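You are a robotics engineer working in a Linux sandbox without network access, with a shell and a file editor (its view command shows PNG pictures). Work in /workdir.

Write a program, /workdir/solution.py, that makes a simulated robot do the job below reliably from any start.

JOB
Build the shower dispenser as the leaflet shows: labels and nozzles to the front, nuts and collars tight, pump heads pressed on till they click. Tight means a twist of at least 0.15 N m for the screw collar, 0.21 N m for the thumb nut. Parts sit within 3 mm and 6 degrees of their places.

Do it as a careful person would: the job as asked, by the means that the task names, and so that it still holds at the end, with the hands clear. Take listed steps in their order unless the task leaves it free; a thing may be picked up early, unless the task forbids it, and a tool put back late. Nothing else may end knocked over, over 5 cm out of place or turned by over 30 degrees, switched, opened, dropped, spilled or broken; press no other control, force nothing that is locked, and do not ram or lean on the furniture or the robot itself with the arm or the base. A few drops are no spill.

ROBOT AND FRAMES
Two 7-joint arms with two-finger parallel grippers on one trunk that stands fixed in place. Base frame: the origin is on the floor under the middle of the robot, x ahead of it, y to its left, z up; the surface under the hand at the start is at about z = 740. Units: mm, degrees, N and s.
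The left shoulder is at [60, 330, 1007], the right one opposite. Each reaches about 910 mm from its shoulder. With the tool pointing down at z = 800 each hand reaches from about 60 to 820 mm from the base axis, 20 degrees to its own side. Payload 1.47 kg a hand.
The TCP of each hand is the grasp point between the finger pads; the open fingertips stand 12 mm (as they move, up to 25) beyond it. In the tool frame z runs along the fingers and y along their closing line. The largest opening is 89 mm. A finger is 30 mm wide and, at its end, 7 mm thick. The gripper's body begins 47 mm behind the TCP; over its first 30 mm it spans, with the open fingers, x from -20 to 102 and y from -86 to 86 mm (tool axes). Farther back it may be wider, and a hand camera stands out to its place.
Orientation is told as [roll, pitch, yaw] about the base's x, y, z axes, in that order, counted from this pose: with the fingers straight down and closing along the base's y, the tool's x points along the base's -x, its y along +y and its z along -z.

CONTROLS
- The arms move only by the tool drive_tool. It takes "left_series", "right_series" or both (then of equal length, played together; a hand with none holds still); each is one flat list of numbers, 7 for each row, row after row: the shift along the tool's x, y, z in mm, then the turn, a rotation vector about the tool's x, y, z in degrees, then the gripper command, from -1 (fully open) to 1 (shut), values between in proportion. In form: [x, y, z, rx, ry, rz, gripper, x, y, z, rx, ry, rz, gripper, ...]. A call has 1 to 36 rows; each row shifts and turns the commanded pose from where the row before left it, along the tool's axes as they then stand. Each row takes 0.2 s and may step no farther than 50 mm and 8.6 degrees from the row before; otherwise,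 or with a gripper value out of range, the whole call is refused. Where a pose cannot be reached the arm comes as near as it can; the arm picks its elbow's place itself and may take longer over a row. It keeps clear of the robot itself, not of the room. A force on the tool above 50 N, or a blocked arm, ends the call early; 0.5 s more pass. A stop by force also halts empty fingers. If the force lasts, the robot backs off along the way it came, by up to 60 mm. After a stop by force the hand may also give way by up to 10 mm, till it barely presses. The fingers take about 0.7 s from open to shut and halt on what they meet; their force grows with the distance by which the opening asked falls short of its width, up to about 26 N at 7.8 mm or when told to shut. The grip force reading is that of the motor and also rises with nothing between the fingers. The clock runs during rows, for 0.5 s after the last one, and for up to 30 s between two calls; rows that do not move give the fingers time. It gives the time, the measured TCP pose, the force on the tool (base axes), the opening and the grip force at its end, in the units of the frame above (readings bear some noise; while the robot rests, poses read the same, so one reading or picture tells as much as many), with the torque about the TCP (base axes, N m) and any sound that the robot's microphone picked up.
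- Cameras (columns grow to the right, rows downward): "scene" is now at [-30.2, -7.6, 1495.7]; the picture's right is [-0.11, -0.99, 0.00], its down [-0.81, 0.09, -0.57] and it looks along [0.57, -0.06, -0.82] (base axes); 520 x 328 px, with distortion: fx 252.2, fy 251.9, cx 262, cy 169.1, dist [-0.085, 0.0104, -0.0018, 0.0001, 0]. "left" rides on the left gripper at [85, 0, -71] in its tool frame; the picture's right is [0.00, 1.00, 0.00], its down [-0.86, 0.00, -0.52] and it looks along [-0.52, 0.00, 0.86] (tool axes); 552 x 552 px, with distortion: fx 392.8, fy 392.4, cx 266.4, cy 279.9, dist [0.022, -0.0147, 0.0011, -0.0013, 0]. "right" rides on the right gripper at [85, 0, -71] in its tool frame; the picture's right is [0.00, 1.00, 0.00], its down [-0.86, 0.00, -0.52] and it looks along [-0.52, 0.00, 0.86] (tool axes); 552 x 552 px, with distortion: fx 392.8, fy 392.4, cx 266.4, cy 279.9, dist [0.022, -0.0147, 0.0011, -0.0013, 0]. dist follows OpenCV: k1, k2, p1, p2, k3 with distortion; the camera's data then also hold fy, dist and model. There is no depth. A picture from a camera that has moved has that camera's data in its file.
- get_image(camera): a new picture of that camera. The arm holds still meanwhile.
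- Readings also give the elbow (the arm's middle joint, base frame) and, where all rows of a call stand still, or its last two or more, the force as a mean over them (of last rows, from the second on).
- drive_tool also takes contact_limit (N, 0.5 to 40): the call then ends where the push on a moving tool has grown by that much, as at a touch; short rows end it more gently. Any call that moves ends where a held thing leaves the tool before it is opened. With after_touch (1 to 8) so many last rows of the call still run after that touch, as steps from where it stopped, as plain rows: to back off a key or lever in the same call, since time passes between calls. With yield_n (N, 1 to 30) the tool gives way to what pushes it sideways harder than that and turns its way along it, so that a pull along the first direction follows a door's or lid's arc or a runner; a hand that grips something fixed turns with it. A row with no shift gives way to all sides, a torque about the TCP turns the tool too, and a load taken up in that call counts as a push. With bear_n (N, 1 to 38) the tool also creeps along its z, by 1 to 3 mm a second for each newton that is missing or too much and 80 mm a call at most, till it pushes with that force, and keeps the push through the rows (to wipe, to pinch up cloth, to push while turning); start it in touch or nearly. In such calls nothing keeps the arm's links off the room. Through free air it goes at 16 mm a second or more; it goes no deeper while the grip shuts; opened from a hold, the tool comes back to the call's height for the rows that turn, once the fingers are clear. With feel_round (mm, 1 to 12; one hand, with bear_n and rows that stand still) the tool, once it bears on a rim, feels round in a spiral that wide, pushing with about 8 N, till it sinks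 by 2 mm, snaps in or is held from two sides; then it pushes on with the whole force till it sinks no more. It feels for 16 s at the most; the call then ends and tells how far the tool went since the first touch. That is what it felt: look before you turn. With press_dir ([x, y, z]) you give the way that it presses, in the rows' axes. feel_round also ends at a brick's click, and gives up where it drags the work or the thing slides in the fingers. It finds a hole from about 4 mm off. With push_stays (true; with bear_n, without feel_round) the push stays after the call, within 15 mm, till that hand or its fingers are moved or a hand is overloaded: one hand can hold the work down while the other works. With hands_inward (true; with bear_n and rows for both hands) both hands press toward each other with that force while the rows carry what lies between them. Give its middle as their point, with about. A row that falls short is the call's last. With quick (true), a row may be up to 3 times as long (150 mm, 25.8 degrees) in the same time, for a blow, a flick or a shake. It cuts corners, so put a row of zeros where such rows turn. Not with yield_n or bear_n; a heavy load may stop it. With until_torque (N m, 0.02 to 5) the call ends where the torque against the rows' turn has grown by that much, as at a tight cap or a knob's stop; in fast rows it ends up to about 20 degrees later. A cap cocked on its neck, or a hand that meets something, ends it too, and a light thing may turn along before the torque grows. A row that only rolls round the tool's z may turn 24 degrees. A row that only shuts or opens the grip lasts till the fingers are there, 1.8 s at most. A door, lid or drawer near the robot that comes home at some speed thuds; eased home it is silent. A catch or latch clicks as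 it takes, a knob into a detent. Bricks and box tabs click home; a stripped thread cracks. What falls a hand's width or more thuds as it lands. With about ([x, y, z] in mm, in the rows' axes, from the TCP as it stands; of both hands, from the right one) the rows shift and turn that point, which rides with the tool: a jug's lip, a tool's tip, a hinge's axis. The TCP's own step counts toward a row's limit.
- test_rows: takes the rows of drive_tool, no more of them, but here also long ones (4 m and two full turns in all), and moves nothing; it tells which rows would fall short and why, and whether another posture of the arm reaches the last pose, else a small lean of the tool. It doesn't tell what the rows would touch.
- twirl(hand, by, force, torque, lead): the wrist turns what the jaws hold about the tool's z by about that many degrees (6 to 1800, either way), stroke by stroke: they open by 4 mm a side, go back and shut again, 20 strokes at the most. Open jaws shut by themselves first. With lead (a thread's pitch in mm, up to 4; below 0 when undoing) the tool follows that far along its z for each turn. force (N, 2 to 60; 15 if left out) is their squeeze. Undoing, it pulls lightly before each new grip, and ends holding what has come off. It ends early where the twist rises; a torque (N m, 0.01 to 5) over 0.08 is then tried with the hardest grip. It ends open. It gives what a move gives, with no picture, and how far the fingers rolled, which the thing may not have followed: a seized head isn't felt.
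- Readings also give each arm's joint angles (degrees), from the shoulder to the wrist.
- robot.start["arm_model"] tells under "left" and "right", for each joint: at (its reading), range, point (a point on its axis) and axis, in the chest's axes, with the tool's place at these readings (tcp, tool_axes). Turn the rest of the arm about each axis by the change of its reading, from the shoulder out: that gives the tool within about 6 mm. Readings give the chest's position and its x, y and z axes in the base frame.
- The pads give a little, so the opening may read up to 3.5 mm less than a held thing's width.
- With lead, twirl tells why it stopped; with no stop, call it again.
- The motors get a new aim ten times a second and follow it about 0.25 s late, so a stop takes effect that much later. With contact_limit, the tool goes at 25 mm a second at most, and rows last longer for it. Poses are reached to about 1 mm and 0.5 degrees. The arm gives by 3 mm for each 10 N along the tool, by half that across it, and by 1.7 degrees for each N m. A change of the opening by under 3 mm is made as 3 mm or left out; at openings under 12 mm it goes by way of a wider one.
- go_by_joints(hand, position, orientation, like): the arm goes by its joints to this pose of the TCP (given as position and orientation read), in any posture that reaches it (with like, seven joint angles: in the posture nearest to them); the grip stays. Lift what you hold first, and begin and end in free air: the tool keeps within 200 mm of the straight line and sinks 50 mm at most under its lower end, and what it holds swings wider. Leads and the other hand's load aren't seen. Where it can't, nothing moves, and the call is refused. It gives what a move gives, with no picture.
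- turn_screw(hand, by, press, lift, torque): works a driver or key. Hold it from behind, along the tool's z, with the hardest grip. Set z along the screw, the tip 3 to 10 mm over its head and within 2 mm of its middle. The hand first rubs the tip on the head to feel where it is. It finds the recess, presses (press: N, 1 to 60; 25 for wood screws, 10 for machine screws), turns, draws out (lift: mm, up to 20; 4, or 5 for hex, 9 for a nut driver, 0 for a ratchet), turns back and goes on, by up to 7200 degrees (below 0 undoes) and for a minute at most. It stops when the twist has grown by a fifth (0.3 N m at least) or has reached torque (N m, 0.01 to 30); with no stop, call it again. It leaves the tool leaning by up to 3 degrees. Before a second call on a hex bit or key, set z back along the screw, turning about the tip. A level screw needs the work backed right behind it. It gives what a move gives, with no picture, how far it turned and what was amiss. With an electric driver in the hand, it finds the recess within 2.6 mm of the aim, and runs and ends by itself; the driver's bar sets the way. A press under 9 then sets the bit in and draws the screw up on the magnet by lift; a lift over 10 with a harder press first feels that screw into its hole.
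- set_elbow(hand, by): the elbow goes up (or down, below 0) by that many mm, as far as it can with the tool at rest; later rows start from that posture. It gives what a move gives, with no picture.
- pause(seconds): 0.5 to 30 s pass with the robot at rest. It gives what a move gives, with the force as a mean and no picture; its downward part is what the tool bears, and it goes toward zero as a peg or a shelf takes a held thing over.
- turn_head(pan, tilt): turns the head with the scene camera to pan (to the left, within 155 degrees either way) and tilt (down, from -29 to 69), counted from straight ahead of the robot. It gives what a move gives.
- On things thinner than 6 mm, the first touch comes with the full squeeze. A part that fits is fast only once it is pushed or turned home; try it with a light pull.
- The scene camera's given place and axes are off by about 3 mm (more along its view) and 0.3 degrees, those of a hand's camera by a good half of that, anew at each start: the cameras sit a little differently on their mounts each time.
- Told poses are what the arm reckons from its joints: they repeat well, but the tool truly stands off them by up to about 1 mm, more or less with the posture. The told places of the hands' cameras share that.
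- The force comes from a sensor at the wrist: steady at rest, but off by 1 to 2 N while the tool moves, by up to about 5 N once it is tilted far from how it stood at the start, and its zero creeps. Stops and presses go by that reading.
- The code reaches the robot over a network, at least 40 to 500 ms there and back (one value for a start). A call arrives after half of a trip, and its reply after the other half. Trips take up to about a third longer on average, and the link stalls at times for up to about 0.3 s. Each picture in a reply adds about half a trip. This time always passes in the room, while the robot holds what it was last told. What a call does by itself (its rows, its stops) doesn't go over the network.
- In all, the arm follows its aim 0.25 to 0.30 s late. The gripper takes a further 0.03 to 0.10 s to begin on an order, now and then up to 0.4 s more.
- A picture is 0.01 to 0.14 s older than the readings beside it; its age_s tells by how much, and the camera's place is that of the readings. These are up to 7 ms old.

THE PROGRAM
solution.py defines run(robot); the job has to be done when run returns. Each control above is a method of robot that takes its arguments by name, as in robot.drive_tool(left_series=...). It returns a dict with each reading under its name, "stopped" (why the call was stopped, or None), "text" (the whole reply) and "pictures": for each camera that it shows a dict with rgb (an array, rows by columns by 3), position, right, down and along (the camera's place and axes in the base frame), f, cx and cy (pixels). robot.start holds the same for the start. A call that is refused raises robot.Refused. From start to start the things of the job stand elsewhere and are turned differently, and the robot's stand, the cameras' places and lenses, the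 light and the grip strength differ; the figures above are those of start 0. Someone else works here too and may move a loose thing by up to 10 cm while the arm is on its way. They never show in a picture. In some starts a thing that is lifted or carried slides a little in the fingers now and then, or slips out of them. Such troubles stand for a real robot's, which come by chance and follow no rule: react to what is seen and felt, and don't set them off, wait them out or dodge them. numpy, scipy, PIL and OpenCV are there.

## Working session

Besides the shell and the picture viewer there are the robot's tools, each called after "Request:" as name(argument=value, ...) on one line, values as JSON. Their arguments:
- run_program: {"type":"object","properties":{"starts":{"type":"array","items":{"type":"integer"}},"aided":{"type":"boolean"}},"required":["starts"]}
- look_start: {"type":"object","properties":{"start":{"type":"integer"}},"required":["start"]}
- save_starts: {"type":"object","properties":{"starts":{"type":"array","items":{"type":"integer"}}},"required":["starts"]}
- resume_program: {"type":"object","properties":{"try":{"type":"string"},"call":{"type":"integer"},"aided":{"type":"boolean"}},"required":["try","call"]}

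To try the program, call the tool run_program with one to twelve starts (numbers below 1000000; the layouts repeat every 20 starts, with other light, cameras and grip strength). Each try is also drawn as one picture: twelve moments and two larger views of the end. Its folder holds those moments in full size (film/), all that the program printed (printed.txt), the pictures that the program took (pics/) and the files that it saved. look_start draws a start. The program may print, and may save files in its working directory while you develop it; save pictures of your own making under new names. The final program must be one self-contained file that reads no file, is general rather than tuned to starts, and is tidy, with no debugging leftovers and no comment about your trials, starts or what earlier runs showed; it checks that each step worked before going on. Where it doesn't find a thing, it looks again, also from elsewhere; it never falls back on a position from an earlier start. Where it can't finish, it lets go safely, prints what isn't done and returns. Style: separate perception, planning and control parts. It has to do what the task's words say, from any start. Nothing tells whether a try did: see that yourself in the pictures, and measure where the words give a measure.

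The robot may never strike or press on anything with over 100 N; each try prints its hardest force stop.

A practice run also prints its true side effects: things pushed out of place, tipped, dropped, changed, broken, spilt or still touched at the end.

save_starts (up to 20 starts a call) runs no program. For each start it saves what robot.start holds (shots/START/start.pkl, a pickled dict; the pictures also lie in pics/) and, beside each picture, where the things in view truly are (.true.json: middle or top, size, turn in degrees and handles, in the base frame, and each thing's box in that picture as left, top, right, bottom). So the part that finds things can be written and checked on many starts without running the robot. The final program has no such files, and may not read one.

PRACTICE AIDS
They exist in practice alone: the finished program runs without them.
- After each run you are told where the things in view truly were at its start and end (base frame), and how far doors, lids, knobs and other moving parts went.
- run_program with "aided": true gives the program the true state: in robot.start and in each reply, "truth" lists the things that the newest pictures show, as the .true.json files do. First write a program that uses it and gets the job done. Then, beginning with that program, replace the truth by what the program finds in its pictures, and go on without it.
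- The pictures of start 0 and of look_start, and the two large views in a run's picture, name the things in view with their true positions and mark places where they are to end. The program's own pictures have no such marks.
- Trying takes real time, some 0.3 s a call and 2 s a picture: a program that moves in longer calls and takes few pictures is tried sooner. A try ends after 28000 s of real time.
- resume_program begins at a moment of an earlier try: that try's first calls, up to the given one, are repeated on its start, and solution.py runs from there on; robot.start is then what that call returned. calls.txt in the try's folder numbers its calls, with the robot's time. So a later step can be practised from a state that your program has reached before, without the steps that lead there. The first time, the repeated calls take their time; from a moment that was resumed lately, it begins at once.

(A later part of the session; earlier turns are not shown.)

```bash
cd /workdir; cat src/d_planning.py src/e_control.py
```

```text
# ======================================================================================
# Planning
# ======================================================================================

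HOVER = 50.0        # the hand looks at a thing from this far above its grasp
CEILING = 1100.0    # at this height the hand clears everything


def shoulder(hand):
    return np.array([60.0, SIDE[hand] * 330.0, 1007.0])


def parked(hand):
    return tool_frame((330, SIDE[hand] * 480, CEILING), yaw=SIDE[hand] * 70)


def wrist(hand, tool):
    """Where the wrist's middle joint is, seen from the shoulder."""
    back = tool[:3, 3] - 247 * tool[:3, 2] - shoulder(hand)
    return back - 76 * unit(back - (back @ tool[:3, 2]) * tool[:3, 2])


def wound_yaw(hand, tool):
    """The tool's yaw, counted within the turn that the wrist has, and how far it is from its stops."""
    side, bearing = SIDE[hand], heading(tool[:3, 3] - 247 * tool[:3, 2] - shoulder(hand))
    wound = side * (heading(tool[:3, 1]) - 90 - bearing) % 360
    return bearing + side * wound, min(wound, 360 - wound)


def spare_reach(hand, tool):
    """How far the pose is within the arm's reach; below zero if it is not."""
    return min(642 - norm(wrist(hand, tool)), 3 * (wound_yaw(hand, tool)[1] - 12))


def sweep(hand, start, end, step=20.0, turn=10.0):
    """Poses along the straight way between two poses, turning the way that the wrist can."""
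    yaws = [wound_yaw(hand, pose)[0] for pose in (start, end)]
    leans = [frame(turn=(0, 0, -yaw))[:3, :3] @ pose[:3, :3] for yaw, pose in zip(yaws, (start, end))]
    lean = Rotation.from_matrix(leans[1] @ leans[0].T).as_rotvec(degrees=True)
    way = end[:3, 3] - start[:3, 3]
    count = int(np.ceil(max(norm(way) / step, (abs(yaws[1] - yaws[0]) + norm(lean)) / turn, 1)))
    poses = []
    for share in np.arange(1, count + 1) / count:
        pose = frame(start[:3, 3] + share * way, (0, 0, np.interp(share, (0, 1), yaws))) @ frame(turn=share * lean)
        pose[:3, :3] = pose[:3, :3] @ leans[0]
        poses.append(pose)
    return poses


def hand_hulls(opening, kind=None, hold=None):
    """The hand's bodies, with that of a held thing, in the tool's frame."""
    load = [Hull(apply(inv(hold), np.vstack([solid.corners for solid in kind.solids])))] if kind else []
    return finger_hulls(round(opening)) + BODY_HULLS + load


class Room:
    """The known things, as points to keep clear of."""

    FAR = 30.0

    def __init__(self, things):
        self.points = np.vstack([apply(thing.pose, thing.kind.skin) for thing in things] + [np.zeros((1, 3))])

    def gap(self, tool, hulls):
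        """The least distance from the hulls to the things, up to FAR."""
        corners = apply(tool, np.vstack([hull.corners for hull in hulls]))
        points = self.points[self.points[:, 2] > corners[:, 2].min() - self.FAR]
        points = points[((points > corners.min(0) - self.FAR) & (points < corners.max(0) + self.FAR)).all(1)]
        points, gap = apply(inv(tool), points), self.FAR
        for hull in hulls:
            near = points[((points > hull.low - gap) & (points < hull.high + gap)).all(1)]
            gap = min(gap, hull.distance(near).min()) if len(near) else gap
            if gap < 0:
                break
        return gap

    def gap_going_down(self, tool, hulls):
        """The least distance on the way straight down to a pose."""
        gap = self.FAR
        for height in (0, 12, 25, 40, 60, 85, 115):
            gap = min(gap, self.gap(raised(tool, height), hulls)) if gap > 0 else gap
        return gap

    def route(self, hand, start, end, hulls, margin=22.0):
        """The corners of the lowest clear way up, across and down; None if there is none."""
        def is_clear(pose):
            return spare_reach(hand, pose) > 0 and height_of(pose, hulls) > margin and self.gap(pose, hulls) > margin

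        for level in np.arange(min(start[2, 3], end[2, 3]), CEILING + 30, 15):
            up, down = (raised(pose, max(level - pose[2, 3], 0)) for pose in (start, end))
            if not (is_clear(up) and is_clear(down)):
                continue
            straight = sweep(hand, up, down)
            middle = straight[(len(straight) - 1) // 2]
            for pull in (0, 100, 200):
                via = frame((-pull, 0, 0)) @ middle
                if all(is_clear(pose) for pose in sweep(hand, up, via) + sweep(hand, via, down)):
                    return [up, via, down, end]
        return None


def height_of(tool, hulls):
    """How far the lowest corner of the hulls is above the table."""
    return min(apply(tool, hull.corners)[:, 2].min() for hull in hulls) - TABLE


@dataclass
class Stance:
    """A hand at a thing, about to take it or to let it go."""
    hand: str
    grasp: Grasp
    pose: np.ndarray    # the thing's
    opening: float
    cost: float

    @property
    def tool(self):
        return self.pose @ self.grasp.hold


def best_stance(room, hand, kind, grasp, poses, lift, facing=None):
    """The best way for a hand to have a grasp on a thing at one of the poses, if there is one."""
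    options = []
    for pose, alike in itertools.product(poses, kind.alike):
        tool = pose @ alike @ grasp.hold
        spare = min(spare_reach(hand, tool), spare_reach(hand, raised(tool, lift)))
        if spare > 0 and abs(tool[2, 1]) < 0.35 and tool[2, 2] < 0.1:
            yaw = heading(tool[:3, 1]) - 90
            askew = abs(wrapped(yaw - facing)) / 60 if facing is not None else abs(wrapped(yaw)) / 180
            options.append((askew + max(25 - spare, 0) / 8, pose @ alike))
    best = None
    for cost, pose in sorted(options, key=lambda option: option[0]):
        if best and best.cost <= cost:
            break
        tool = pose @ grasp.hold
        if height_of(tool, finger_hulls(round(grasp.width))) < 0.7 or height_of(tool, BODY_HULLS) < 6:
            continue
        for play in (14, 9, 5):
            gap = min(room.gap_going_down(tool, finger_hulls(round(grasp.width + play))),
                      room.gap_going_down(tool, BODY_HULLS) - 3)
            total = cost + (14 - play) / 5 + max(5 - gap, 0)
            if gap > 0.3 and (not best or total < best.cost):
                best = Stance(hand, grasp, pose, grasp.width + play, total)
            if gap > 5:
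                break
    return best


def transfers(room, thing, goals, lift, facing=None, firm=True):
    """The ways to take a thing to one of the goals, as pairs of stances, the best first."""
    waiting = []
    for grasp in (grasp for grasp in thing.kind.grasps if grasp.firm or not firm):
        while waiting and waiting[0][0] < grasp.cost + 3:
            yield waiting.pop(0)[1:]
        for hand in SIDE:
            pick = best_stance(room, hand, thing.kind, grasp, [thing.pose], HOVER)
            place = pick and best_stance(room, hand, thing.kind, grasp, goals, lift, facing)
            if place:
                far = norm(thing.pose[:2, 3] - shoulder(hand)[:2]) / 300
                waiting.append((grasp.cost + pick.cost + place.cost + far, pick, place))
        waiting.sort(key=lambda entry: entry[0])
    yield from (entry[1:] for entry in waiting)


@dataclass
class Plan:
    """How one hand takes a thing from where it is to somewhere else."""
    thing: Thing
    pick: Stance
    place: Stance
    lift: float         # the carry ends this far above the place
    approach: list
    carry: list

    @property
    def cost(self):
        return self.pick.grasp.cost + self.pick.cost + self.place.cost


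def plans(things, thing, goals, lift, facing=None, firm=True):
    """The ways, with their routes, to take a thing to one of the goals, the best first."""
    room = Room([other for other in things if other is not thing])
    for pick, place in itertools.islice(transfers(room, thing, goals, lift, facing, firm), 30):
        hulls = hand_hulls(pick.grasp.width, thing.kind, pick.grasp.hold)
        carry = room.route(pick.hand, pick.tool, raised(place.tool, lift), hulls)
        approach = carry and Room(things).route(pick.hand, parked(pick.hand), raised(pick.tool, HOVER),
                                                hand_hulls(pick.opening))
        if approach:
            yield Plan(thing, pick, place, lift, approach, carry)


def free_spots(world, things, thing, count=3):
    """Open places on the table, in good reach, to put a thing down for a new grasp."""
    spots = np.array(list(itertools.product(np.arange(260.0, 640, 15), np.arange(-480.0, 481, 15), [TABLE])))
    points = Room([other for other in things if other is not thing]).points
    room = world.inside_table(spots) + 10
    for height in (0, 30, 60):
        high = points[points[:, 2] > TABLE + height, :2]
        room = np.minimum(room, cKDTree(high).query(spots[:, :2])[0] - height) if len(high) else room
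    room -= thing.kind.radius
    worth = np.minimum(room, 55) - norm(spots - (400, 0, TABLE), axis=1) / 20 - norm(spots - thing.centre, axis=1) / 40
    worth[room < 12] = -np.inf
    found = []
    while len(found) < count and np.isfinite(worth.max()):
        found.append(spots[worth.argmax()])
        worth[norm(spots - found[-1], axis=1) < 90] = -np.inf
    return found


def viewpoints(things, point, bearing, height, away=110.0):
    """Hands with routes to look down at a point, with the camera about toward the bearing."""
    room, hulls = Room(things), hand_hulls(WIDEST)
    hands = sorted(SIDE, key=lambda hand: norm(point - shoulder(hand)))
    for turn, pitch, higher, hand in itertools.product((0, 25, -25, 50, -50), (0, 20, -20), (0, 50), hands):
        eye = point + apply(frame(turn=(0, 0, bearing + turn)), (away, 0, height + higher))
        tool = tool_frame(eye, 0, pitch, bearing + turn + 180) @ frame(-CAMERA_MOUNT[:3, 3])
        if spare_reach(hand, tool) > 0 and room.gap(tool, hulls) > 25:
            route = room.route(hand, parked(hand), tool, hulls)
            if route:
                yield hand, route


# ======================================================================================
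# Control
# ======================================================================================

def row_steps(start, poses, step, turn=8.0):
    """The shifts and turns, along the tool's axes, that lead through the poses in small steps."""
    steps = []
    for pose in poses:
        change = inv(start) @ pose
        spin = turn_of(change)
        count = int(np.ceil(max(norm(change[:3, 3]) / step, norm(spin) / turn, 1) - 1e-6))
        steps += [[*(change[:3, 3] @ frame(turn=spin * i / count)[:3, :3] / count), *(spin / count)]
                  for i in range(count)]
        start = pose
    return steps


class Arm:
    """One arm, with its gripper and its camera."""

    ELBOW_UP = [-29, -30, 0, 125, 0, 85, -139]

    def __init__(self, robot, hand):
        self.robot, self.hand = robot, hand
        self.mount, self.table_colour = CAMERA_MOUNT, None
        self.grip, self.heard, self.is_parked = -1.0, "", False
        self.note(robot.start)
        self.aim = self.tool

    def note(self, reply):
        """Takes the readings from a reply."""
        self.tool = tool_frame(reply[self.hand + "_position"], *reply[self.hand + "_orientation"])
        self.opening = reply[self.hand + "_gripper_width"]
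        self.force = np.array(reply[self.hand + "_force"], float)
        self.heard += str(reply.get("heard") or "")
        return reply

    def series(self, steps):
        return {self.hand + "_series": [float(value) for step in steps for value in (*step, self.grip)]}

    def drive(self, poses, step=30.0, **options):
        """Moves through the poses. Tells whether a touch ended the move."""
        steps, self.is_parked = row_steps(self.aim, poses, step), False
        for first in range(0, len(steps), 36):
            stopped = self.note(self.robot.drive_tool(**self.series(steps[first:first + 36]), **options))["stopped"]
            if stopped:
                self.aim = self.tool
                if "as much as was asked" not in stopped:
                    raise Trouble(f"the {self.hand} arm {stopped}")
                return True
        self.aim = poses[-1]
        return False

    def wound(self, start, corners, step, turn):
        return [pose for a, b in zip([start, *corners], corners) for pose in sweep(self.hand, a, b, step, turn)]

    def can_follow(self, corners):
        """Whether the robot itself finds every pose along the corners in reach."""
        steps = row_steps(self.aim, self.wound(self.aim, corners, 250, 60), 1000, 180)
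        try:
            return "fall short" not in self.robot.test_rows(**self.series(steps[:36]))["text"]
        except self.robot.Refused:
            return False

    def travel(self, corners):
        """Goes through free air along a route."""
        self.drive(self.wound(self.aim, corners, 28, 8))
        self.pause()
        distance, angle = gap_between(self.tool, corners[-1])
        if distance > 8 or angle > 4:
            raise Trouble(f"the {self.hand} arm ended {distance:.0f} mm and {angle:.0f} degrees short of its pose")

    def pause(self):
        self.note(self.robot.pause(seconds=0.5))

    def settle(self, pose, within=0.5):
        """Makes a short move through free air, and corrects it by the readings."""
        for _ in range(4):
            distance, angle = gap_between(self.tool, pose)
            if distance < within and angle < 0.25:
                return
            self.aim = self.tool
            self.drive([pose], 12)

    def feel(self, pose, limit=4.0, step=1.5):
        """Moves slowly toward a pose. Tells whether it touched something."""
        return self.drive([pose], step, contact_limit=limit)

    def back_off(self, height):
        self.drive([raised(self.aim, height)], 12)

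    def open(self, opening=WIDEST):
        self.grip = max(1 - 2 * opening / WIDEST, -1.0)
        self.drive([self.aim] * 2)

    def shut(self):
        self.grip = 1.0
        self.drive([self.aim] * 3)

    def twirl(self, by, lead, torque):
        """Turns what is between the jaws. Gives why it stopped, if it did, and how far the fingers rolled."""
        reply = self.note(self.robot.twirl(hand=self.hand, by=by, force=15, torque=torque, lead=lead))
        self.aim, self.grip = self.tool, 1 - 2 * self.opening / WIDEST
        return reply["stopped"], abs(reply.get("fingers rolled", by))

    def park(self, corners):
        """Goes out of the way along a route, and takes up the posture with the elbow up."""
        self.drive(corners)
        self.open()
        home = parked(self.hand)
        try:
            self.note(self.robot.go_by_joints(hand=self.hand, position=home[:3, 3].tolist(),
                                              orientation=[0, 0, SIDE[self.hand] * 70], like=self.ELBOW_UP))
        except self.robot.Refused:
            self.pause()
        self.aim, self.is_parked = self.tool, True

    def photo(self):
        """A picture from the arm at rest, with the tool's pose and the opening."""
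        self.pause()
        return self.robot.get_image(camera=self.hand)["pictures"][self.hand], self.tool, self.opening

    def view_of(self, picture, tool, opening):
        return View(picture, tool @ self.mount).without(tool, finger_hulls(round(opening)))

    def look(self):
        view = self.view_of(*self.photo())
        view.classify(self.table_colour)
        return view

    def scan(self, places):
        """Takes pictures from above the places, given as (x, y, yaw) for the left hand."""
        side, photos = SIDE[self.hand], []
        for x, y, yaw in places:
            self.travel([tool_frame((x, side * y, CEILING - 20), yaw=side * yaw)])
            photos.append(self.photo())
        self.park(self.wound(self.aim, [parked(self.hand)], 28, 8))
        if self.table_colour is None:
            self.mount = camera_mount([photo[0] for photo in photos])
            self.table_colour = table_colour([self.view_of(*photo) for photo in photos])
        views = [self.view_of(*photo) for photo in photos]
        for view in views:
            view.classify(self.table_colour)
        return views
```

```bash
cd /workdir; cat src/f_job.py
```

```text
# ======================================================================================
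# The job
# ======================================================================================

FIRST_SCAN = ((300, 350, 20), (470, 350, 15), (640, 350, 15), (640, 110, 0), (470, 110, 0), (300, 110, 0))
SECOND_SCAN = ((230, 480, 90), (420, 560, 130), (600, 420, 180), (620, 140, 180), (450, 140, 180), (450, 360, 180),
               (250, 250, 90), (220, 60, 0))
SEEN = 0.4          # this share of a thing's edges has to show in a close picture
ATTEMPTS = 8


def nearby_offsets(pitch=0.7, reach=2.2):
    """Small shifts to try when a part does not go in, the nearest first."""
    grid = [pitch * np.array([i + j / 2, j * 0.866, 0]) for i in range(-5, 6) for j in range(-5, 6)]
    return sorted((p for p in grid if norm(p) <= reach), key=lambda p: (round(norm(p), 2), -round(abs(p[0]), 2)))


class Job:
    """Finds the parts and fits them one by one, looking and feeling whether each step has worked."""

    def __init__(self, robot):
        self.robot, self.steps = robot, leaflet_steps()
        self.arms = {hand: Arm(robot, hand) for hand in SIDE}
        self.world, self.views = None, []
        self.held = None    # the thing in a hand, and the tool's pose in its frame

    # ---------------------------------------------------------------- what is where

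    @property
    def base(self):
        return self.world.of(BASE)[0]

    def built(self):
        return [self.base] + [step.part for step in self.steps if step.part]

    def loose(self, kind):
        return [thing for thing in self.world.of(kind) if thing not in self.built()]

    def seat(self, step):
        """Where the part of a step belongs, centred on the part that it goes on."""
        seat = self.base.pose @ frame(step.seat)
        if step.on:
            seat[:2, 3] = apply(step.on.part.pose, (0, 0, step.on.kind.skin[:, 2].max()))[:2]
        return seat

    def missing(self):
        """The kinds of which fewer things are known than the job needs."""
        kinds = [BASE, LEAFLET] + [step.kind for step in self.steps]
        return [kind for kind in dict.fromkeys(kinds) if len(self.world.of(kind)) < kinds.count(kind)]

    def survey(self):
        """Looks over the whole table anew, and from other sides too if something is missing."""
        scene = View(self.robot.get_image(camera="scene")["pictures"]["scene"])
        scene.classify(table_colour([scene]))
        self.views = [view for arm in self.arms.values() for view in arm.scan(FIRST_SCAN)]
        self.world = self.world or World(self.views)
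        kept = self.built() + self.world.of(LEAFLET) + self.world.of(BAR_REST) if self.world.of(BASE) else []
        for scan in (None, SECOND_SCAN):
            self.views += [view for arm in self.arms.values() for view in arm.scan(scan)] if scan else []
            self.world.things = list(kept)
            self.world.take_stock(self.views, scene)
            trace("survey", len(self.world.things), [kind.name for kind in self.missing()])  #DEV
            if not self.missing():
                break
        if not self.world.of(BASE):
            raise Trouble("the base is not to be seen")

    def look_from(self, point, bearing, height):
        """Has a parked hand take a picture of a point, with the camera toward the bearing."""
        for hand, route in itertools.islice(viewpoints(self.world.things, point, bearing, height), 6):
            arm = self.arms[hand]
            if arm.can_follow(route):
                arm.travel(route)
                view = arm.look()
                self.withdraw(arm)
                return [view]
        return []

    def read_label(self, bottle):
        """Finds the side of a bottle that has the label, looking at further sides if need be."""
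        views = list(self.views)
        for turn in range(4):
            unseen = self.world.find_label(bottle, views)
            if not unseen:
                return
            fronts = -sum(pose[:3, 0] for pose in unseen[:2]) if turn == 0 else -unseen[turn % len(unseen)][:3, 0]
            views += self.look_from(bottle.centre, heading(fronts), 200)
        self.world.forget(bottle)
        raise Trouble(f"the label of the {bottle.kind.name} is not to be seen")

    # ---------------------------------------------------------------- choosing what to do

    def plans_to_seat(self, things, thing, step):
        goal = raised(self.base.pose @ frame(step.seat), step.loose)
        return plans(things, thing, [goal], step.entry - step.loose + 25, heading(goal[:3, 0]))

    def plans_to_relay(self, later, thing, step):
        """Ways to put a thing down where it can be grasped well once the later things stand."""
        for spot, rest in itertools.product(free_spots(self.world, later, thing), thing.kind.rests[:1]):
            goals = [frame(spot, (0, 0, yaw)) @ rest.pose for yaw in np.arange(0, min(thing.kind.period, 360), 45)]
            for plan in itertools.islice(plans(self.world.things, thing, goals, 25, firm=False), 6):
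                others = [other for other in later if other is not thing]
                if next(self.plans_to_seat(others, Thing(thing.kind, plan.place.pose), step), None):
                    yield plan

    def workable(self, candidates):
        """The first of the plans that the arm can follow from where it is."""
        for plan in itertools.islice(candidates, 10):
            if self.arms[plan.pick.hand].can_follow([*plan.approach, plan.pick.tool, *plan.carry, plan.place.tool]):
                return plan
            trace("short", plan.pick.hand)  #DEV
        return None

    # ---------------------------------------------------------------- taking and carrying

    def sight(self, thing, views, spread):
        """Finds a thing anew in close pictures; the last of them has to show it."""
        fit = fit_closely(thing, views, self.world.things, spread)
        last = fit_thing(Thing(thing.kind, fit.pose), views[-1:], [o for o in self.world.things if o is not thing],
                         (0.5, 0.5, 0.5, 0, 0, 0), (2,))
        trace(f"sight {fit.support:.2f} {last.support:.2f} {last.count}", change(thing.pose, fit.pose))  #DEV
        if last.support < SEEN:
            self.world.forget(thing)
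            raise Trouble(f"the {thing.kind.name} is no longer where it was")
        thing.pose = fit.pose

    def take(self, plan):
        """Grasps a thing, looking at it from above and from close by."""
        arm, thing, grasp = self.arms[plan.pick.hand], plan.thing, plan.pick.grasp
        thing.pose, turning = plan.pick.pose, 0 if thing.kind.period == ROUND else 4
        arm.travel(plan.approach)
        arm.open(plan.pick.opening)
        views = [arm.look()]
        self.sight(thing, views, (3, 3, 0.7, 0, 0, turning))
        arm.settle(raised(thing.pose @ grasp.hold, HOVER - 15))
        views.append(arm.look())
        self.sight(thing, views, (2, 2, 1, 0, 0, turning))
        arm.settle(raised(thing.pose @ grasp.hold, HOVER - 15))
        if arm.feel(thing.pose @ grasp.hold, step=3) and arm.tool[2, 3] > (thing.pose @ grasp.hold)[2, 3] + 2:
            self.world.forget(thing)
            raise Trouble(f"something is in the way of the fingers at the {thing.kind.name}")
        self.sight(thing, views + [arm.look()], (1, 1, 1, 0, 0, turning))
        arm.settle(thing.pose @ grasp.hold, 1.2)
        arm.shut()
        trace("width", arm.opening, change(thing.pose @ grasp.hold, arm.tool, arm.tool))  #DEV
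        if not -4 < arm.opening - grasp.width < 2.5:
            arm.open(plan.pick.opening)
            self.world.forget(thing)
            raise Trouble(f"the fingers missed the {thing.kind.name}")
        view = arm.look()
        off_middle = (inv(grasp.hold) - inv(arm.tool) @ thing.pose)[1, 3]
        thing.pose = frame(off_middle * arm.tool[:3, 1]) @ thing.pose
        fit = fit_thing(thing, [view], self.world.things, (0.4, 0.2, 0.1, 0, 0, turning / 2), (5, 3, 2, 2), arm.tool)
        trace(f"gripped {fit.support:.2f}", change(thing.pose, fit.pose, arm.tool))  #DEV
        self.world.forget(thing)
        self.held = (thing, inv(fit.pose) @ arm.tool)
        return arm

    def carry(self, arm, plan):
        """Lifts the held thing, gently at first, and takes it to above its place."""
        rise = plan.carry[0][2, 3] - arm.tool[2, 3]
        if arm.feel(raised(arm.aim, min(rise, 18)), 12, 3):
            raise Trouble(f"the {plan.thing.kind.name} does not come free")
        arm.travel([raised(arm.aim, max(rise - 18, 0)), *plan.carry])

    def check_hold(self, arm):
        """Looks where the held thing is in the fingers. Gives the view of what lies beyond it."""
        thing, hold = self.held
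        view = arm.look()
        thing.pose = arm.tool @ inv(hold)
        fit = fit_held(thing, view, arm.tool)
        if arm.opening < 3 or fit.support < SEEN / 2:
            raise Trouble(f"the {thing.kind.name} is not in the fingers as it was")
        thing.pose, self.held = fit.pose, (thing, inv(fit.pose) @ arm.tool)
        return view.without(thing.pose, thing.kind.solids)

    def let_go(self, arm, opening):
        thing, hold = self.held
        thing.pose, self.held = arm.tool @ inv(hold), None
        self.world.things.append(thing)
        arm.open(opening)
        return thing

    def withdraw(self, arm):
        """Parks an empty hand."""
        if not arm.is_parked:
            route = Room(self.world.things).route(arm.hand, arm.aim, parked(arm.hand), hand_hulls(arm.opening))
            arm.park(arm.wound(arm.aim, route or [raised(arm.aim, 100), parked(arm.hand)], 28, 8))

    def relay(self, plan):
        """Takes a thing to an open place on the table."""
        arm = self.take(plan)
        self.carry(arm, plan)
        self.check_hold(arm)
        goal = plan.place.pose @ self.held[1]
        arm.settle(raised(goal, 12))
        arm.feel(raised(goal, -5), 3)
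        self.let_go(arm, plan.place.opening).pose[2, 3] = plan.place.pose[2, 3]
        arm.back_off(HOVER)
        self.withdraw(arm)

    # ---------------------------------------------------------------- fitting a part

    def find_seat(self, step, views):
        """Measures the dispenser, and the part that the step's part goes on, in close pictures."""
        built = self.built()
        before = self.base.pose  #DEV
        fit = fit_together(built, views, [t for t in self.world.things if t not in built], (1.5, 1.5, 1, 0, 0, 0.3))
        trace(f"built {fit.support:.2f} {fit.count}", change(before, fit.pose))  #DEV
        if step.on:
            fit = fit_thing(step.on.part, views, self.world.things, (0.5, 0.5, 0, 0, 0, 0), (5, 3, 2, 2))
            trace(f"on {fit.support:.2f} {fit.count}", change(step.on.part.pose, fit.pose))  #DEV
            step.on.part.pose = fit.pose

    def lower_in(self, arm, step, goal):
        """Lowers the held part onto its place, trying beside it where it is caught on a rim."""
        lowest, middle, offsets = step.entry + 3, np.zeros(3), iter(nearby_offsets())
        height = lowest
        for _ in range(40):
            offset = next(offsets, None)
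            if offset is None:
                break
            aim = frame(middle + self.base.pose[:3, :3] @ offset) @ goal
            if arm.tool[2, 3] - goal[2, 3] < height + 1:
                arm.back_off(3)
            arm.settle(raised(aim, arm.tool[2, 3] - goal[2, 3]), 0.4)
            for limit in (3.5, 10):
                arm.feel(raised(arm.aim, goal[2, 3] - 4 - arm.aim[2, 3]), limit)
                height = arm.tool[2, 3] - goal[2, 3]
                trace(f"touch {limit} h={height:.1f}", (arm.tool - goal)[:2, 3], arm.force, arm.heard)  #DEV
                if height < step.loose + 2:
                    return height
                if height > step.entry - 2.5:
                    break
            if height < lowest - 6:
                lowest, middle, offsets = height, (arm.tool - goal)[:3, 3] * (1, 1, 0), iter(nearby_offsets()[1:])
        raise Trouble(f"the {step.name} does not go in")

    def tighten(self, arm, step, height):
        """Screws a nut or collar down till the twist has risen to its torque."""
        turns_left = (height + 3) / step.lead * 360
        for _ in range(8):
            stopped, rolled = arm.twirl(float(np.clip(turns_left, 60, 1800)), step.lead, step.torque)
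            trace("twirl", stopped, rolled, arm.tool[2, 3], arm.heard)  #DEV
            turns_left -= rolled
            if stopped and "torque asked for" in stopped:
                return
            if turns_left <= 0:
                break
        raise Trouble(f"the {step.name} does not get tight")

    def press_on(self, arm, step, goal):
        """Pushes a held head down till it clicks."""
        arm.heard = ""
        for limit in (6, 10, 15, 20, 28):
            arm.feel(raised(arm.aim, goal[2, 3] - 10 - arm.aim[2, 3]), limit, 1)
            trace(f"press {limit} h={arm.tool[2, 3] - goal[2, 3]:.1f}", arm.force, arm.heard)  #DEV
            if "click" in arm.heard:
                return
        raise Trouble(f"the {step.name} does not click")

    def fit_part(self, plan, step):
        """Takes a part to its place and makes it fast."""
        arm = self.take(plan)
        self.carry(arm, plan)
        alike = inv(raised(self.base.pose @ frame(step.seat), step.loose)) @ plan.place.pose
        views = []
        for above in (25, 5):
            arm.settle(raised(self.seat(step) @ alike @ self.held[1], step.entry + above), 1.5)
            views.append(self.check_hold(arm))
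            self.find_seat(step, views)
        goal = self.seat(step) @ alike @ self.held[1]
        height = self.lower_in(arm, step, goal)
        if step.clicks:
            self.press_on(arm, step, goal)
        upright_hold = self.seat(step) @ alike @ step.kind.grasps[0].hold
        if step.torque and gap_between(goal, upright_hold)[0] < 1.5:
            part, self.held = self.held[0], None
            self.world.things.append(part)
        else:
            part = self.let_go(arm, plan.place.opening)
            if step.torque:
                arm.back_off(25)
                arm.settle(raised(upright_hold, height + 25))
                arm.feel(raised(upright_hold, height), step=3)
        part.pose = self.seat(step) @ alike
        if step.torque:
            self.tighten(arm, step, height)
        arm.back_off(HOVER - 15)
        self.confirm(arm, step, part)
        self.withdraw(arm)

    def confirm(self, arm, step, part):
        """Looks whether a part sits in its place."""
        view = arm.look()
        built = self.built()
        fit_together(built, [view], [t for t in self.world.things if t not in built], (1.5, 1.5, 1, 0, 0, 0.3))
        alike = min(step.kind.alike, key=lambda turn: gap_between(self.seat(step) @ turn, part.pose)[1])
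        part.pose = self.seat(step) @ alike
        fit = fit_closely(part, [view], self.world.things, (0.4, 0.4, 3, 0, 0, 0 if step.kind.period == ROUND else 3))
        trace(f"confirm {fit.support:.2f} {fit.count}", change(part.pose, fit.pose))  #DEV
        part.pose, step.part = fit.pose, part

    # ---------------------------------------------------------------- the whole

    def recover(self):
        """After trouble: puts down what is held, and parks both hands."""
        for arm in self.arms.values():
            if arm.is_parked:
                continue
            self.held = None
            arm.open(min(arm.opening + 10, WIDEST))
            self.withdraw(arm)

    def do_step(self, step):
        """One attempt at a step: it fits the part, or moves it to where it can be grasped better."""
        if not self.loose(step.kind):
            self.survey()
        if not self.loose(step.kind):
            raise Trouble(f"no {step.kind.name} is to be found")
        for thing in self.loose(step.kind):
            if thing.kind in BOTTLES.values() and not thing.front_known:
                self.read_label(thing)
        firsts = [next(self.plans_to_seat(self.world.things, thing, step), None) for thing in self.loose(step.kind)]
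        for first in sorted(filter(None, firsts), key=lambda plan: plan.cost):
            plan = self.workable(self.plans_to_seat(self.world.things, first.thing, step))
            if plan:
                trace("PLAN", step.name, plan.pick.hand, plan.cost, plan.thing.centre)  #DEV
                return self.fit_part(plan, step)
        for thing in self.loose(step.kind):
            plan = self.workable(self.plans_to_relay(self.world.things, thing, step))
            if plan:
                trace("RELAY", step.name, plan.pick.hand, plan.cost, plan.thing.centre, plan.place.pose[:3, 3])  #DEV
                return self.relay(plan)
        self.survey()
        raise Trouble(f"there is no way to take the {step.kind.name} to its place")

    def make_room(self):
        """Moves small parts into the open that could not be grasped beside the finished dispenser."""
        for kind in (COLLAR, HEAD):
            step = next(step for step in self.steps if step.kind is kind)
            earlier = self.steps[:self.steps.index(step)]
            for thing in self.loose(kind):
                later = [t for t in self.world.things if t.kind not in [s.kind for s in earlier]]
                later += [Thing(s.kind, self.base.pose @ frame(s.seat)) for s in earlier]
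                direct = next(self.plans_to_seat(later, thing, step), None)
                if direct is None or direct.cost > 9:
                    plan = self.workable(self.plans_to_relay(later + self.world.things, thing, step))
                    if plan:
                        trace("EARLY", kind.name, plan.pick.hand, plan.cost, plan.thing.centre, plan.place.pose[:3, 3])  #DEV
                        self.attempt(self.relay, plan)

    def attempt(self, action, *arguments):
        try:
            action(*arguments)
        except Trouble as trouble:
            print(f"Trouble: {trouble}.")
            self.recover()

    def build(self):
        for arm in self.arms.values():
            arm.park([raised(arm.aim, CEILING - arm.aim[2, 3]), parked(arm.hand)])
        self.survey()
        self.make_room()
        for step in self.steps:
            for _ in range(ATTEMPTS):
                if not step.part:
                    self.attempt(self.do_step, step)
            if not step.part:
                return


def run(robot):
    job = Job(robot)
    job.build()
    undone = [step.name for step in job.steps if not step.part]
    print("Not done: " + ", ".join(undone) + "." if undone else "The dispenser is built.")
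```

```bash
cd /workdir; wc -l runs/018_start*/trace.txt; cut -c1-150 runs/018_start4/trace.txt | head -230
```

```text
  271 runs/018_start2/trace.txt
  344 runs/018_start4/trace.txt
  615 total
61 survey 21 ['orange tag', 'blue tag']
131 survey 23 []
132 PLAN orange bottle left 1.5 [374.9,534.4,799.2]
138 sight 0.80 0.81 175 [-0.3,-0.3,1.1,0.,0.,0.7]
144 sight 0.77 0.77 179 [-0.2,0.,0.3,0.,0.,-0.1]
147 sight 0.76 0.70 179 [0.,0.,0.1,0.,0.,0.3]
150 width 45.9 [-0.3,0.,-0.3,0.2,0.,-0.1]
152 gripped 0.54 [-0.2,0.1,0.,0.,0.,0.6]
161 held 0.64 0.77 [-0.1,0.,0.1,0.,-0.1,0.] [-0.2,0.1,0.6,0.,0.3,-0.3]
161 built 0.60 256 [-0.7,0.2,1.2,0.,0.,-0.3]
164 held 0.79 0.78 [-0.1,0.,0.,0.,0.,0.] [-0.3,0.1,0.1,0.,0.,0.3]
164 built 0.56 488 [-0.3,0.,0.2,0.,0.,0.]
169 touch 3.5 h=0.8 [-0.6,-0.5] [0.5,-0.4,-2.] 
173 confirm 0.82 153 [-0.2,-0.1,2.,0.,0.,0.2]
177 PLAN green bottle left 2.4 [473.9,442.8,799.5]
182 sight 0.76 0.72 175 [-0.7,-0.4,0.9,0.,0.,0.5]
186 sight 0.85 0.45 179 [0.3,-0.1,-1.2,0.,0.,0.6]
193 sight 0.65 0.60 160 [0.1,0.1,1.5,0.,0.,-0.5]
195 width 45.9 [0.3,0.5,-0.4,0.,0.,0.1]
197 gripped 0.56 [-0.2,0.,0.,0.,0.,1.4]
204 held 0.68 0.70 [-0.1,0.,0.1,0.,0.,-0.3] [0.,0.,0.4,0.,0.4,-0.7]
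204 built 0.71 262 [-0.4,0.6,0.5,0.,0.,-0.2]
210 held 0.59 0.62 [-0.1,0.,0.1,0.,0.,-0.3] [0.,0.,0.3,0.,0.4,-0.4]
210 built 0.68 496 [0.,0.,0.,0.,0.,0.]
215 touch 3.5 h=1.3 [-0.1,-0.9] [0.6,-0.8,-2.1] 
219 confirm 0.80 137 [-0.1,-0.3,1.2,0.,0.,0.3]
223 PLAN blue bottle left 2.5 [434.9,293.4,799.3]
228 sight 0.79 0.70 175 [0.,-0.2,1.1,0.,0.,0.7]
234 sight 0.77 0.60 179 [0.2,0.,0.2,0.,0.,0.]
241 sight 0.73 0.65 173 [0.,0.,-0.1,0.,0.,0.]
242 width 45.9 [0.,-0.8,-0.3,-0.3,-0.1,0.]
244 gripped 0.53 [-0.5,-0.2,0.,0.,0.,1.3]
253 held 0.50 0.69 [-0.1,0.,0.,0.,0.,-0.3] [-0.5,-0.2,0.7,0.,0.7,-0.6]
253 built 0.60 260 [-0.5,0.1,0.3,0.,0.,-0.1]
259 held 0.60 0.57 [0.,0.,0.,0.,0.,0.] [0.,0.1,-0.1,-0.1,-0.2,-0.3]
259 built 0.59 477 [0.1,0.,-0.1,0.,0.,0.]
264 touch 3.5 h=0.8 [0.3,-0.2] [0.,-0.4,-1.7] 
268 confirm 0.73 82 [-0.1,-0.1,0.9,0.,0.,0.5]
272 PLAN locking bar left 2.0 [275.,175.7,751.2]
277 sight 0.84 0.84 225 [0.,-1.6,0.5,0.,0.,-0.1]
283 sight 0.88 0.84 223 [-0.1,0.8,0.9,0.,0.,0.]
290 sight 0.81 0.65 177 [0.1,0.,0.1,0.,0.,-0.1]
292 width 39.4 [-0.6,0.3,0.7,0.1,0.,0.]
294 gripped 0.65 [-0.4,0.1,0.,0.,0.,0.]
299 held 0.54 0.68 [0.,-0.1,-0.1,0.,-0.1,0.] [0.5,-0.1,-1.,0.,0.2,-0.1]
299 built 0.97 37 [0.4,0.,-0.1,0.,0.,-0.1]
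302 held 0.71 0.72 [0.,0.,0.1,0.,0.,0.] [0.,0.,0.1,0.,-0.1,0.]
302 built 0.87 113 [0.2,0.,0.7,0.,0.,0.]
307 touch 3.5 h=6.7 [0.1,0.1] [0.3,0.1,0.6] 
311 confirm 0.94 172 [0.2,0.6,0.6,0.,0.,0.1]
315 PLAN left thumb nut left 0.5 [231.9,-48.2,743.8]
320 sight 1.00 1.00 64 [1.7,0.,0.5,0.,0.,0.]
323 sight 1.00 1.00 64 [-0.2,0.,0.3,0.,0.,0.]
326 sight 0.94 0.88 64 [-0.5,0.,0.8,0.,0.,0.]
328 width 27.5 [0.,0.,0.2,0.1,0.1,-0.1]
330 gripped 0.85 [-0.5,0.,0.,0.,0.,0.]
335 held 0.83 0.86 [-0.1,0.,0.,0.,0.,0.] [-0.6,0.,0.2,0.,-1.5,0.]
335 built 0.60 373 [-0.1,0.1,-1.1,0.,0.,-0.1]
338 held 0.85 0.86 [0.,0.,0.,0.,0.,0.] [-0.3,0.,0.1,0.,-1.3,0.]
338 built 0.58 702 [-0.1,0.,0.,0.,0.,-0.3]
343 touch 3.5 h=7.1 [0.1,-0.3] [0.2,0.,0.7] 
344 twirl None 900.0 881.7 
345 twirl None 900.0 880.0 
346 twirl the twist at the wrist rose to the torque asked for 363.0 878.1 
349 confirm 0.98 51 [0.1,0.,0.4,0.,0.,0.]
353 PLAN right thumb nut left 0.0 [377.4,130.1,744.5]
358 sight 1.00 0.97 64 [1.3,-0.5,0.2,0.,0.,0.]
363 sight 0.97 0.97 64 [-0.2,0.2,0.4,0.,0.,0.]
370 sight 0.83 0.89 64 [-0.2,-0.1,0.4,0.,0.,0.]
371 width 27.9 [-0.5,0.8,-0.1,-0.1,-0.1,0.]
373 gripped 0.66 [-0.2,0.,0.,0.,0.,0.]
382 held 0.85 0.83 [0.,0.,0.,0.,0.,0.] [-0.1,0.1,-0.2,0.,-1.,0.]
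382 built 0.69 393 [0.2,-0.3,0.8,0.,0.,0.1]
385 held 0.85 0.90 [-0.1,0.,0.,0.,0.,0.] [0.,0.,-0.2,-0.1,-0.4,0.]
385 built 0.67 734 [-0.1,-0.1,0.1,0.,0.,0.1]
390 touch 3.5 h=5.6 [0.8,0.2] [3.5,0.,-1.] 
391 twirl None 950.0 884.8 
392 twirl None 900.0 880.8 
393 twirl the twist at the wrist rose to the torque asked for 387.0 878.4 
396 confirm 0.98 64 [0.,-0.2,-0.1,0.,0.,0.]
400 PLAN insert of the orange bottle right 1.8 [456.9,-326.,813.9]
405 sight 0.77 0.74 105 [0.6,-0.2,0.,0.,0.,0.]
408 sight 0.81 0.92 105 [0.3,-0.3,-0.6,0.,0.,0.]
414 sight 0.84 0.91 102 [0.1,0.,0.,0.,0.,0.]
415 width 8.2 [-0.2,-0.2,-0.5,0.1,0.,0.]
417 gripped 0.75 [0.,0.1,0.,0.,0.,0.]
426 held 0.84 0.84 [0.1,0.,0.,0.,0.,0.] [0.9,-0.1,-0.2,0.1,0.4,0.]
426 built 0.65 797 [-0.8,0.6,-1.7,0.,0.,-0.1]
426 on 0.85 103 [0.1,0.,0.,0.,0.,0.]
429 held 0.87 0.89 [0.1,0.,0.,0.,0.,0.] [0.7,-0.1,0.2,0.1,0.4,0.]
429 built 0.68 1508 [0.2,-0.1,-0.6,0.,0.,0.]
429 on 0.86 206 [-0.1,0.1,0.,0.,0.,0.]
435 touch 3.5 h=0.3 [0.9,-0.1] [-0.1,-0.5,0.6] 
439 confirm 0.92 66 [-0.1,0.,0.1,0.,0.,0.]
443 PLAN insert of the green bottle right 0.1 [405.6,-306.3,813.9]
448 sight 0.81 0.82 105 [0.3,-0.5,0.,0.,0.,0.]
454 sight 0.86 0.89 105 [0.1,0.,-0.5,0.,0.,0.]
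457 sight 0.80 0.85 101 [0.2,-0.2,0.1,0.,0.,0.]
458 width 8.2 [-0.1,-0.3,0.3,0.,0.,0.1]
460 gripped 0.59 [0.,0.,0.,0.,0.,0.]
465 held 0.84 0.86 [0.1,-0.1,0.,0.,0.,0.] [0.9,-0.1,0.4,0.,0.6,0.]
465 built 0.64 975 [-0.6,0.3,0.6,0.,0.,0.2]
465 on 0.85 104 [0.2,0.1,0.,0.,0.,0.]
468 held 0.84 0.87 [0.1,0.,0.,0.,0.,0.] [0.7,0.,-6.8,0.1,-1.1,0.]
468 built 0.65 1897 [0.,-0.1,0.5,0.,0.,0.1]
468 on 0.79 206 [0.1,0.1,0.,0.,0.,0.]
470 touch 3.5 h=-0.5 [0.5,0.] [0.3,-0.5,0.6] 
474 confirm 0.93 104 [-0.1,0.2,-0.6,0.,0.,0.]
478 PLAN insert of the blue bottle right 0.1 [508.3,-345.7,813.9]
484 sight 0.80 0.81 105 [0.2,0.2,0.,0.,0.,0.]
490 sight 0.80 0.81 105 [0.2,0.1,-0.4,0.,0.,0.]
497 sight 0.85 0.87 102 [0.1,0.,-0.1,0.,0.,0.]
498 width 8.2 [0.,0.4,0.1,0.1,-0.2,0.]
500 gripped 0.82 [0.,0.1,0.,0.,0.,0.]
510 held 0.88 0.90 [0.1,0.,0.,0.,0.,0.] [0.9,-0.1,-0.2,0.1,0.3,0.]
510 built 0.59 957 [-0.5,-0.4,0.4,0.,0.,0.1]
510 on 0.83 106 [0.1,-0.1,0.,0.,0.,0.]
514 held 0.90 0.90 [0.1,0.,0.,0.,0.,0.] [1.,-0.1,-0.5,0.1,0.3,0.]
514 built 0.61 1839 [0.,0.,-0.3,0.,0.,0.]
514 on 0.83 210 [0.1,-0.1,0.,0.,0.,0.]
519 touch 3.5 h=-1.0 [0.7,0.1] [0.1,-0.4,0.2] 
523 confirm 0.86 105 [-0.1,0.,-0.5,0.,0.,0.]
527 PLAN collar of the orange bottle left 0.0 [377.5,27.2,745.7]
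532 sight 0.81 0.81 80 [1.2,-0.6,0.3,0.,0.,0.]
538 sight 0.79 0.78 80 [-0.7,0.2,1.3,0.,0.,0.]
545 sight 0.73 0.56 80 [-0.4,0.,0.5,0.,0.,0.]
549 width 32.3 [0.1,-0.2,0.1,0.1,0.,0.2]
551 gripped 0.62 [-0.1,0.,0.,0.,0.,0.]
557 held 0.80 0.90 [-0.1,0.,0.,0.,0.,0.] [-0.9,0.,0.7,-0.1,-1.8,0.]
557 built 0.74 759 [0.1,-0.4,0.3,0.,0.,-0.2]
557 on 0.87 79 [0.2,0.1,0.,0.,0.,0.]
560 held 0.76 0.90 [0.,0.,0.,0.,0.,0.] [-0.8,0.,0.7,-0.1,-2.,0.]
560 built 0.76 1450 [0.,-0.1,0.1,0.,0.,0.]
560 on 0.87 163 [0.,0.,0.,0.,0.,0.]
565 touch 3.5 h=11.2 [1.1,0.] [0.2,0.3,0.4] 
566 touch 10 h=11.0 [1.3,-0.3] [0.4,0.7,0.4] 
572 touch 3.5 h=6.3 [0.4,-1.] [0.,0.7,0.7] 
573 twirl the twist at the wrist rose to the torque asked for 713.0 886.2 
576 confirm 0.91 65 [0.2,-0.2,0.2,0.,0.,0.]
580 PLAN collar of the green bottle right 0.1 [266.6,-260.6,744.8]
585 sight 0.65 0.65 80 [0.9,-0.5,0.2,0.,0.,0.]
591 sight 0.88 0.90 80 [-0.9,0.2,2.3,0.,0.,0.]
598 sight 0.84 0.78 80 [-0.4,0.1,0.6,0.,0.,0.]
602 width 32.0 [-0.3,0.2,-0.1,-0.1,0.,0.1]
604 gripped 0.94 [-0.9,0.1,0.,0.,0.,0.]
609 held 0.84 0.92 [-0.2,0.,-0.1,0.,0.,0.] [-0.5,-0.1,0.1,0.,-1.6,0.]
609 built 0.69 995 [1.3,0.4,-0.4,0.,0.,0.4]
609 on 0.84 81 [0.2,0.,0.,0.,0.,0.]
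613 held 0.80 0.82 [0.,0.,0.,0.,0.,0.] [-0.3,-0.1,0.1,0.,-1.2,0.]
613 built 0.69 1887 [0.,-0.1,-0.2,0.,0.,0.1]
613 on 0.86 163 [-0.1,0.,0.,0.,0.,0.]
615 touch 3.5 h=6.5 [0.,0.1] [-0.8,-1.3,0.2] 
616 twirl the twist at the wrist rose to the torque asked for 713.0 885.0 
619 confirm 0.83 65 [0.2,0.1,0.7,0.,0.,0.]
623 PLAN collar of the blue bottle right 0.2 [339.2,-232.8,744.9]
628 sight 0.67 0.54 80 [0.3,-1.5,0.1,0.,0.,0.]
631 sight 0.86 0.84 80 [-0.9,1.1,2.3,0.,0.,0.]
638 sight 0.81 0.76 80 [-0.4,0.2,0.7,0.,0.,0.]
640 width 32.6 [-0.3,-0.4,0.1,0.1,-0.1,-0.1]
642 gripped 0.73 [0.,0.,0.,0.,0.,0.]
647 held 0.77 0.91 [-0.1,0.,0.,0.,0.,0.] [-1.1,0.,0.9,0.,-1.5,0.]
647 built 0.61 768 [0.2,0.7,-1.,0.,0.,-0.1]
647 on 0.94 82 [-0.1,0.1,0.,0.,0.,0.]
653 held 0.85 0.89 [0.,0.,0.,0.,0.,0.] [0.5,0.,-0.4,0.,1.7,0.]
653 built 0.65 1484 [0.,-0.1,-0.3,0.,0.,0.]
653 on 0.90 164 [0.,0.1,0.,0.,0.,0.]
657 touch 3.5 h=7.3 [-0.2,-0.5] [-0.2,-0.6,0.1] 
658 twirl the twist at the wrist rose to the torque asked for 738.0 886.2 
661 confirm 0.89 66 [0.2,0.2,0.4,0.,0.,0.]
665 short right
666 PLAN head of the orange bottle left 0.0 [414.5,-160.9,747.5]
671 sight 0.82 0.79 153 [0.1,-0.2,0.4,0.,0.,-0.7]
675 sight 0.79 0.82 153 [-0.5,0.1,1.,0.,0.,0.]
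682 sight 0.80 0.85 151 [-0.4,0.,0.7,0.,0.,0.2]
683 width 22.1 [-0.9,0.6,0.1,0.1,0.,0.2]
685 gripped 0.85 [0.,0.,0.,0.,0.,-0.4]
691 held 0.85 0.88 [0.,0.,0.,0.,0.,-0.4] [-0.1,0.,0.1,-0.1,-0.2,-0.6]
691 built 0.74 693 [-0.1,-0.1,0.6,0.,0.,-0.2]
691 on 0.89 19 [0.1,-0.2,0.,0.,0.,0.]
694 held 0.78 0.79 [0.,0.,0.,0.,0.,-0.1] [0.,0.,0.,0.,-0.1,-0.1]
694 built 0.72 1350 [-0.1,0.1,0.4,0.,0.,0.]
694 on 0.95 38 [0.1,0.,0.,0.,0.,0.]
695 touch 3.5 h=11.1 [0.3,0.1] [-0.3,0.6,2.2] 
701 touch 3.5 h=11.7 [-0.1,0.] [0.4,1.,1.1] 
707 touch 3.5 h=11.1 [1.2,-0.1] [-0.3,0.7,1.4] 
713 touch 3.5 h=11.1 [0.4,0.1] [0.5,0.6,1.1] 
718 touch 3.5 h=11.8 [0.5,-0.2] [0.5,1.1,1.] 
722 touch 3.5 h=11.2 [1.,0.5] [-0.5,0.6,1.1] 
725 touch 3.5 h=11.4 [1.2,-0.5] [0.,1.,1.2] 
729 touch 3.5 h=11.6 [-0.3,-0.1] [0.5,0.8,1.3] 
734 touch 3.5 h=12.2 [-0.5,-0.4] [1.5,1.9,1.2] 
737 touch 3.5 h=11.5 [1.7,0.3] [-0.6,0.7,0.7] 
743 touch 3.5 h=12.3 [1.2,-0.2] [0.1,0.5,0.5] 
749 touch 3.5 h=11.2 [0.8,0.6] [0.,0.2,1.2] 
752 touch 3.5 h=11.9 [0.7,-1.4] [0.3,0.7,0.6] 
757 touch 3.5 h=11.5 [-0.1,0.2] [0.8,0.6,1.5] 
763 touch 3.5 h=11.4 [1.7,-0.3] [-0.2,1.,1.1] 
769 touch 3.5 h=10.9 [-0.2,0.5] [0.7,1.,2.3] 
775 touch 3.5 h=11.6 [0.4,-0.3] [0.4,0.9,1.1] 
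781 touch 3.5 h=10.8 [1.1,0.8] [-0.3,0.9,1.2] 
787 touch 3.5 h=11.6 [1.2,-0.5] [-0.3,2.8,1.2] 
793 touch 3.5 h=11.5 [-1.5,0.8] [-0.1,0.6,0.8] 
799 touch 3.5 h=11.6 [-1.4,0.] [0.5,0.8,0.4] 
804 touch 3.5 h=12.1 [1.4,0.7] [-0.1,0.9,0.7] 
807 touch 3.5 h=12.0 [2.4,-0.5] [-0.6,0.6,0.8] 
813 touch 3.5 h=11.1 [-0.1,1.2] [0.5,0.4,1.5] 
816 touch 3.5 h=11.8 [-0.9,-1.] [0.1,0.4,0.9] 
822 touch 3.5 h=11.0 [1.6,0.9] [-0.5,1.1,1.5] 
825 touch 3.5 h=12.0 [1.7,-1.7] [0.2,0.6,0.4] 
828 touch 3.5 h=10.7 [0.2,1.] [0.4,0.3,1.3] 
834 touch 3.5 h=11.0 [0.6,1.] [-0.6,0.5,1.] 
840 touch 3.5 h=11.7 [-0.3,-2.9] [0.1,0.6,0.3] 
843 touch 3.5 h=12.0 [0.9,-1.5] [0.3,0.5,0.8] 
846 touch 3.5 h=11.8 [-2.2,-0.3] [-0.1,0.5,0.9] 
852 touch 3.5 h=12.2 [2.7,0.3] [0.1,0.8,0.7] 
858 touch 3.5 h=11.3 [-0.5,1.6] [0.6,0.3,1.4] 
864 touch 3.5 h=11.7 [-0.3,-2.3] [-0.4,0.7,0.8] 
870 touch 3.5 h=10.9 [1.3,1.5] [-0.3,0.1,1.4] 
876 touch 3.5 h=12.0 [1.7,-2.3] [0.3,0.6,0.4] 
876 PRINT Trouble: the head of the orange bottle does not go in.
878 HEARD thud, thud
881 PLAN head of the orange bottle right 0.2 [492.8,-171.1,747.]
886 sight 0.75 0.68 154 [0.2,1.1,0.4,0.,0.,7.6]
892 sight 0.69 0.67 154 [-0.4,-0.3,0.7,0.,0.,-3.4]
899 sight 0.76 0.83 148 [-0.5,-0.5,1.3,0.,0.,-5.3]
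904 width 22.1 [-0.1,-0.7,0.6,0.2,-0.2,-0.2]
906 gripped 0.80 [0.3,0.,0.,0.,0.,0.5]
916 held 0.82 0.85 [0.,0.,0.,0.,0.,-0.3] [-0.6,0.,0.6,0.,-0.1,-0.4]
916 built 0.71 699 [-0.4,0.6,-0.4,0.,0.,-0.2]
916 on 1.00 18 [0.,-0.1,0.,0.,0.,0.]
```

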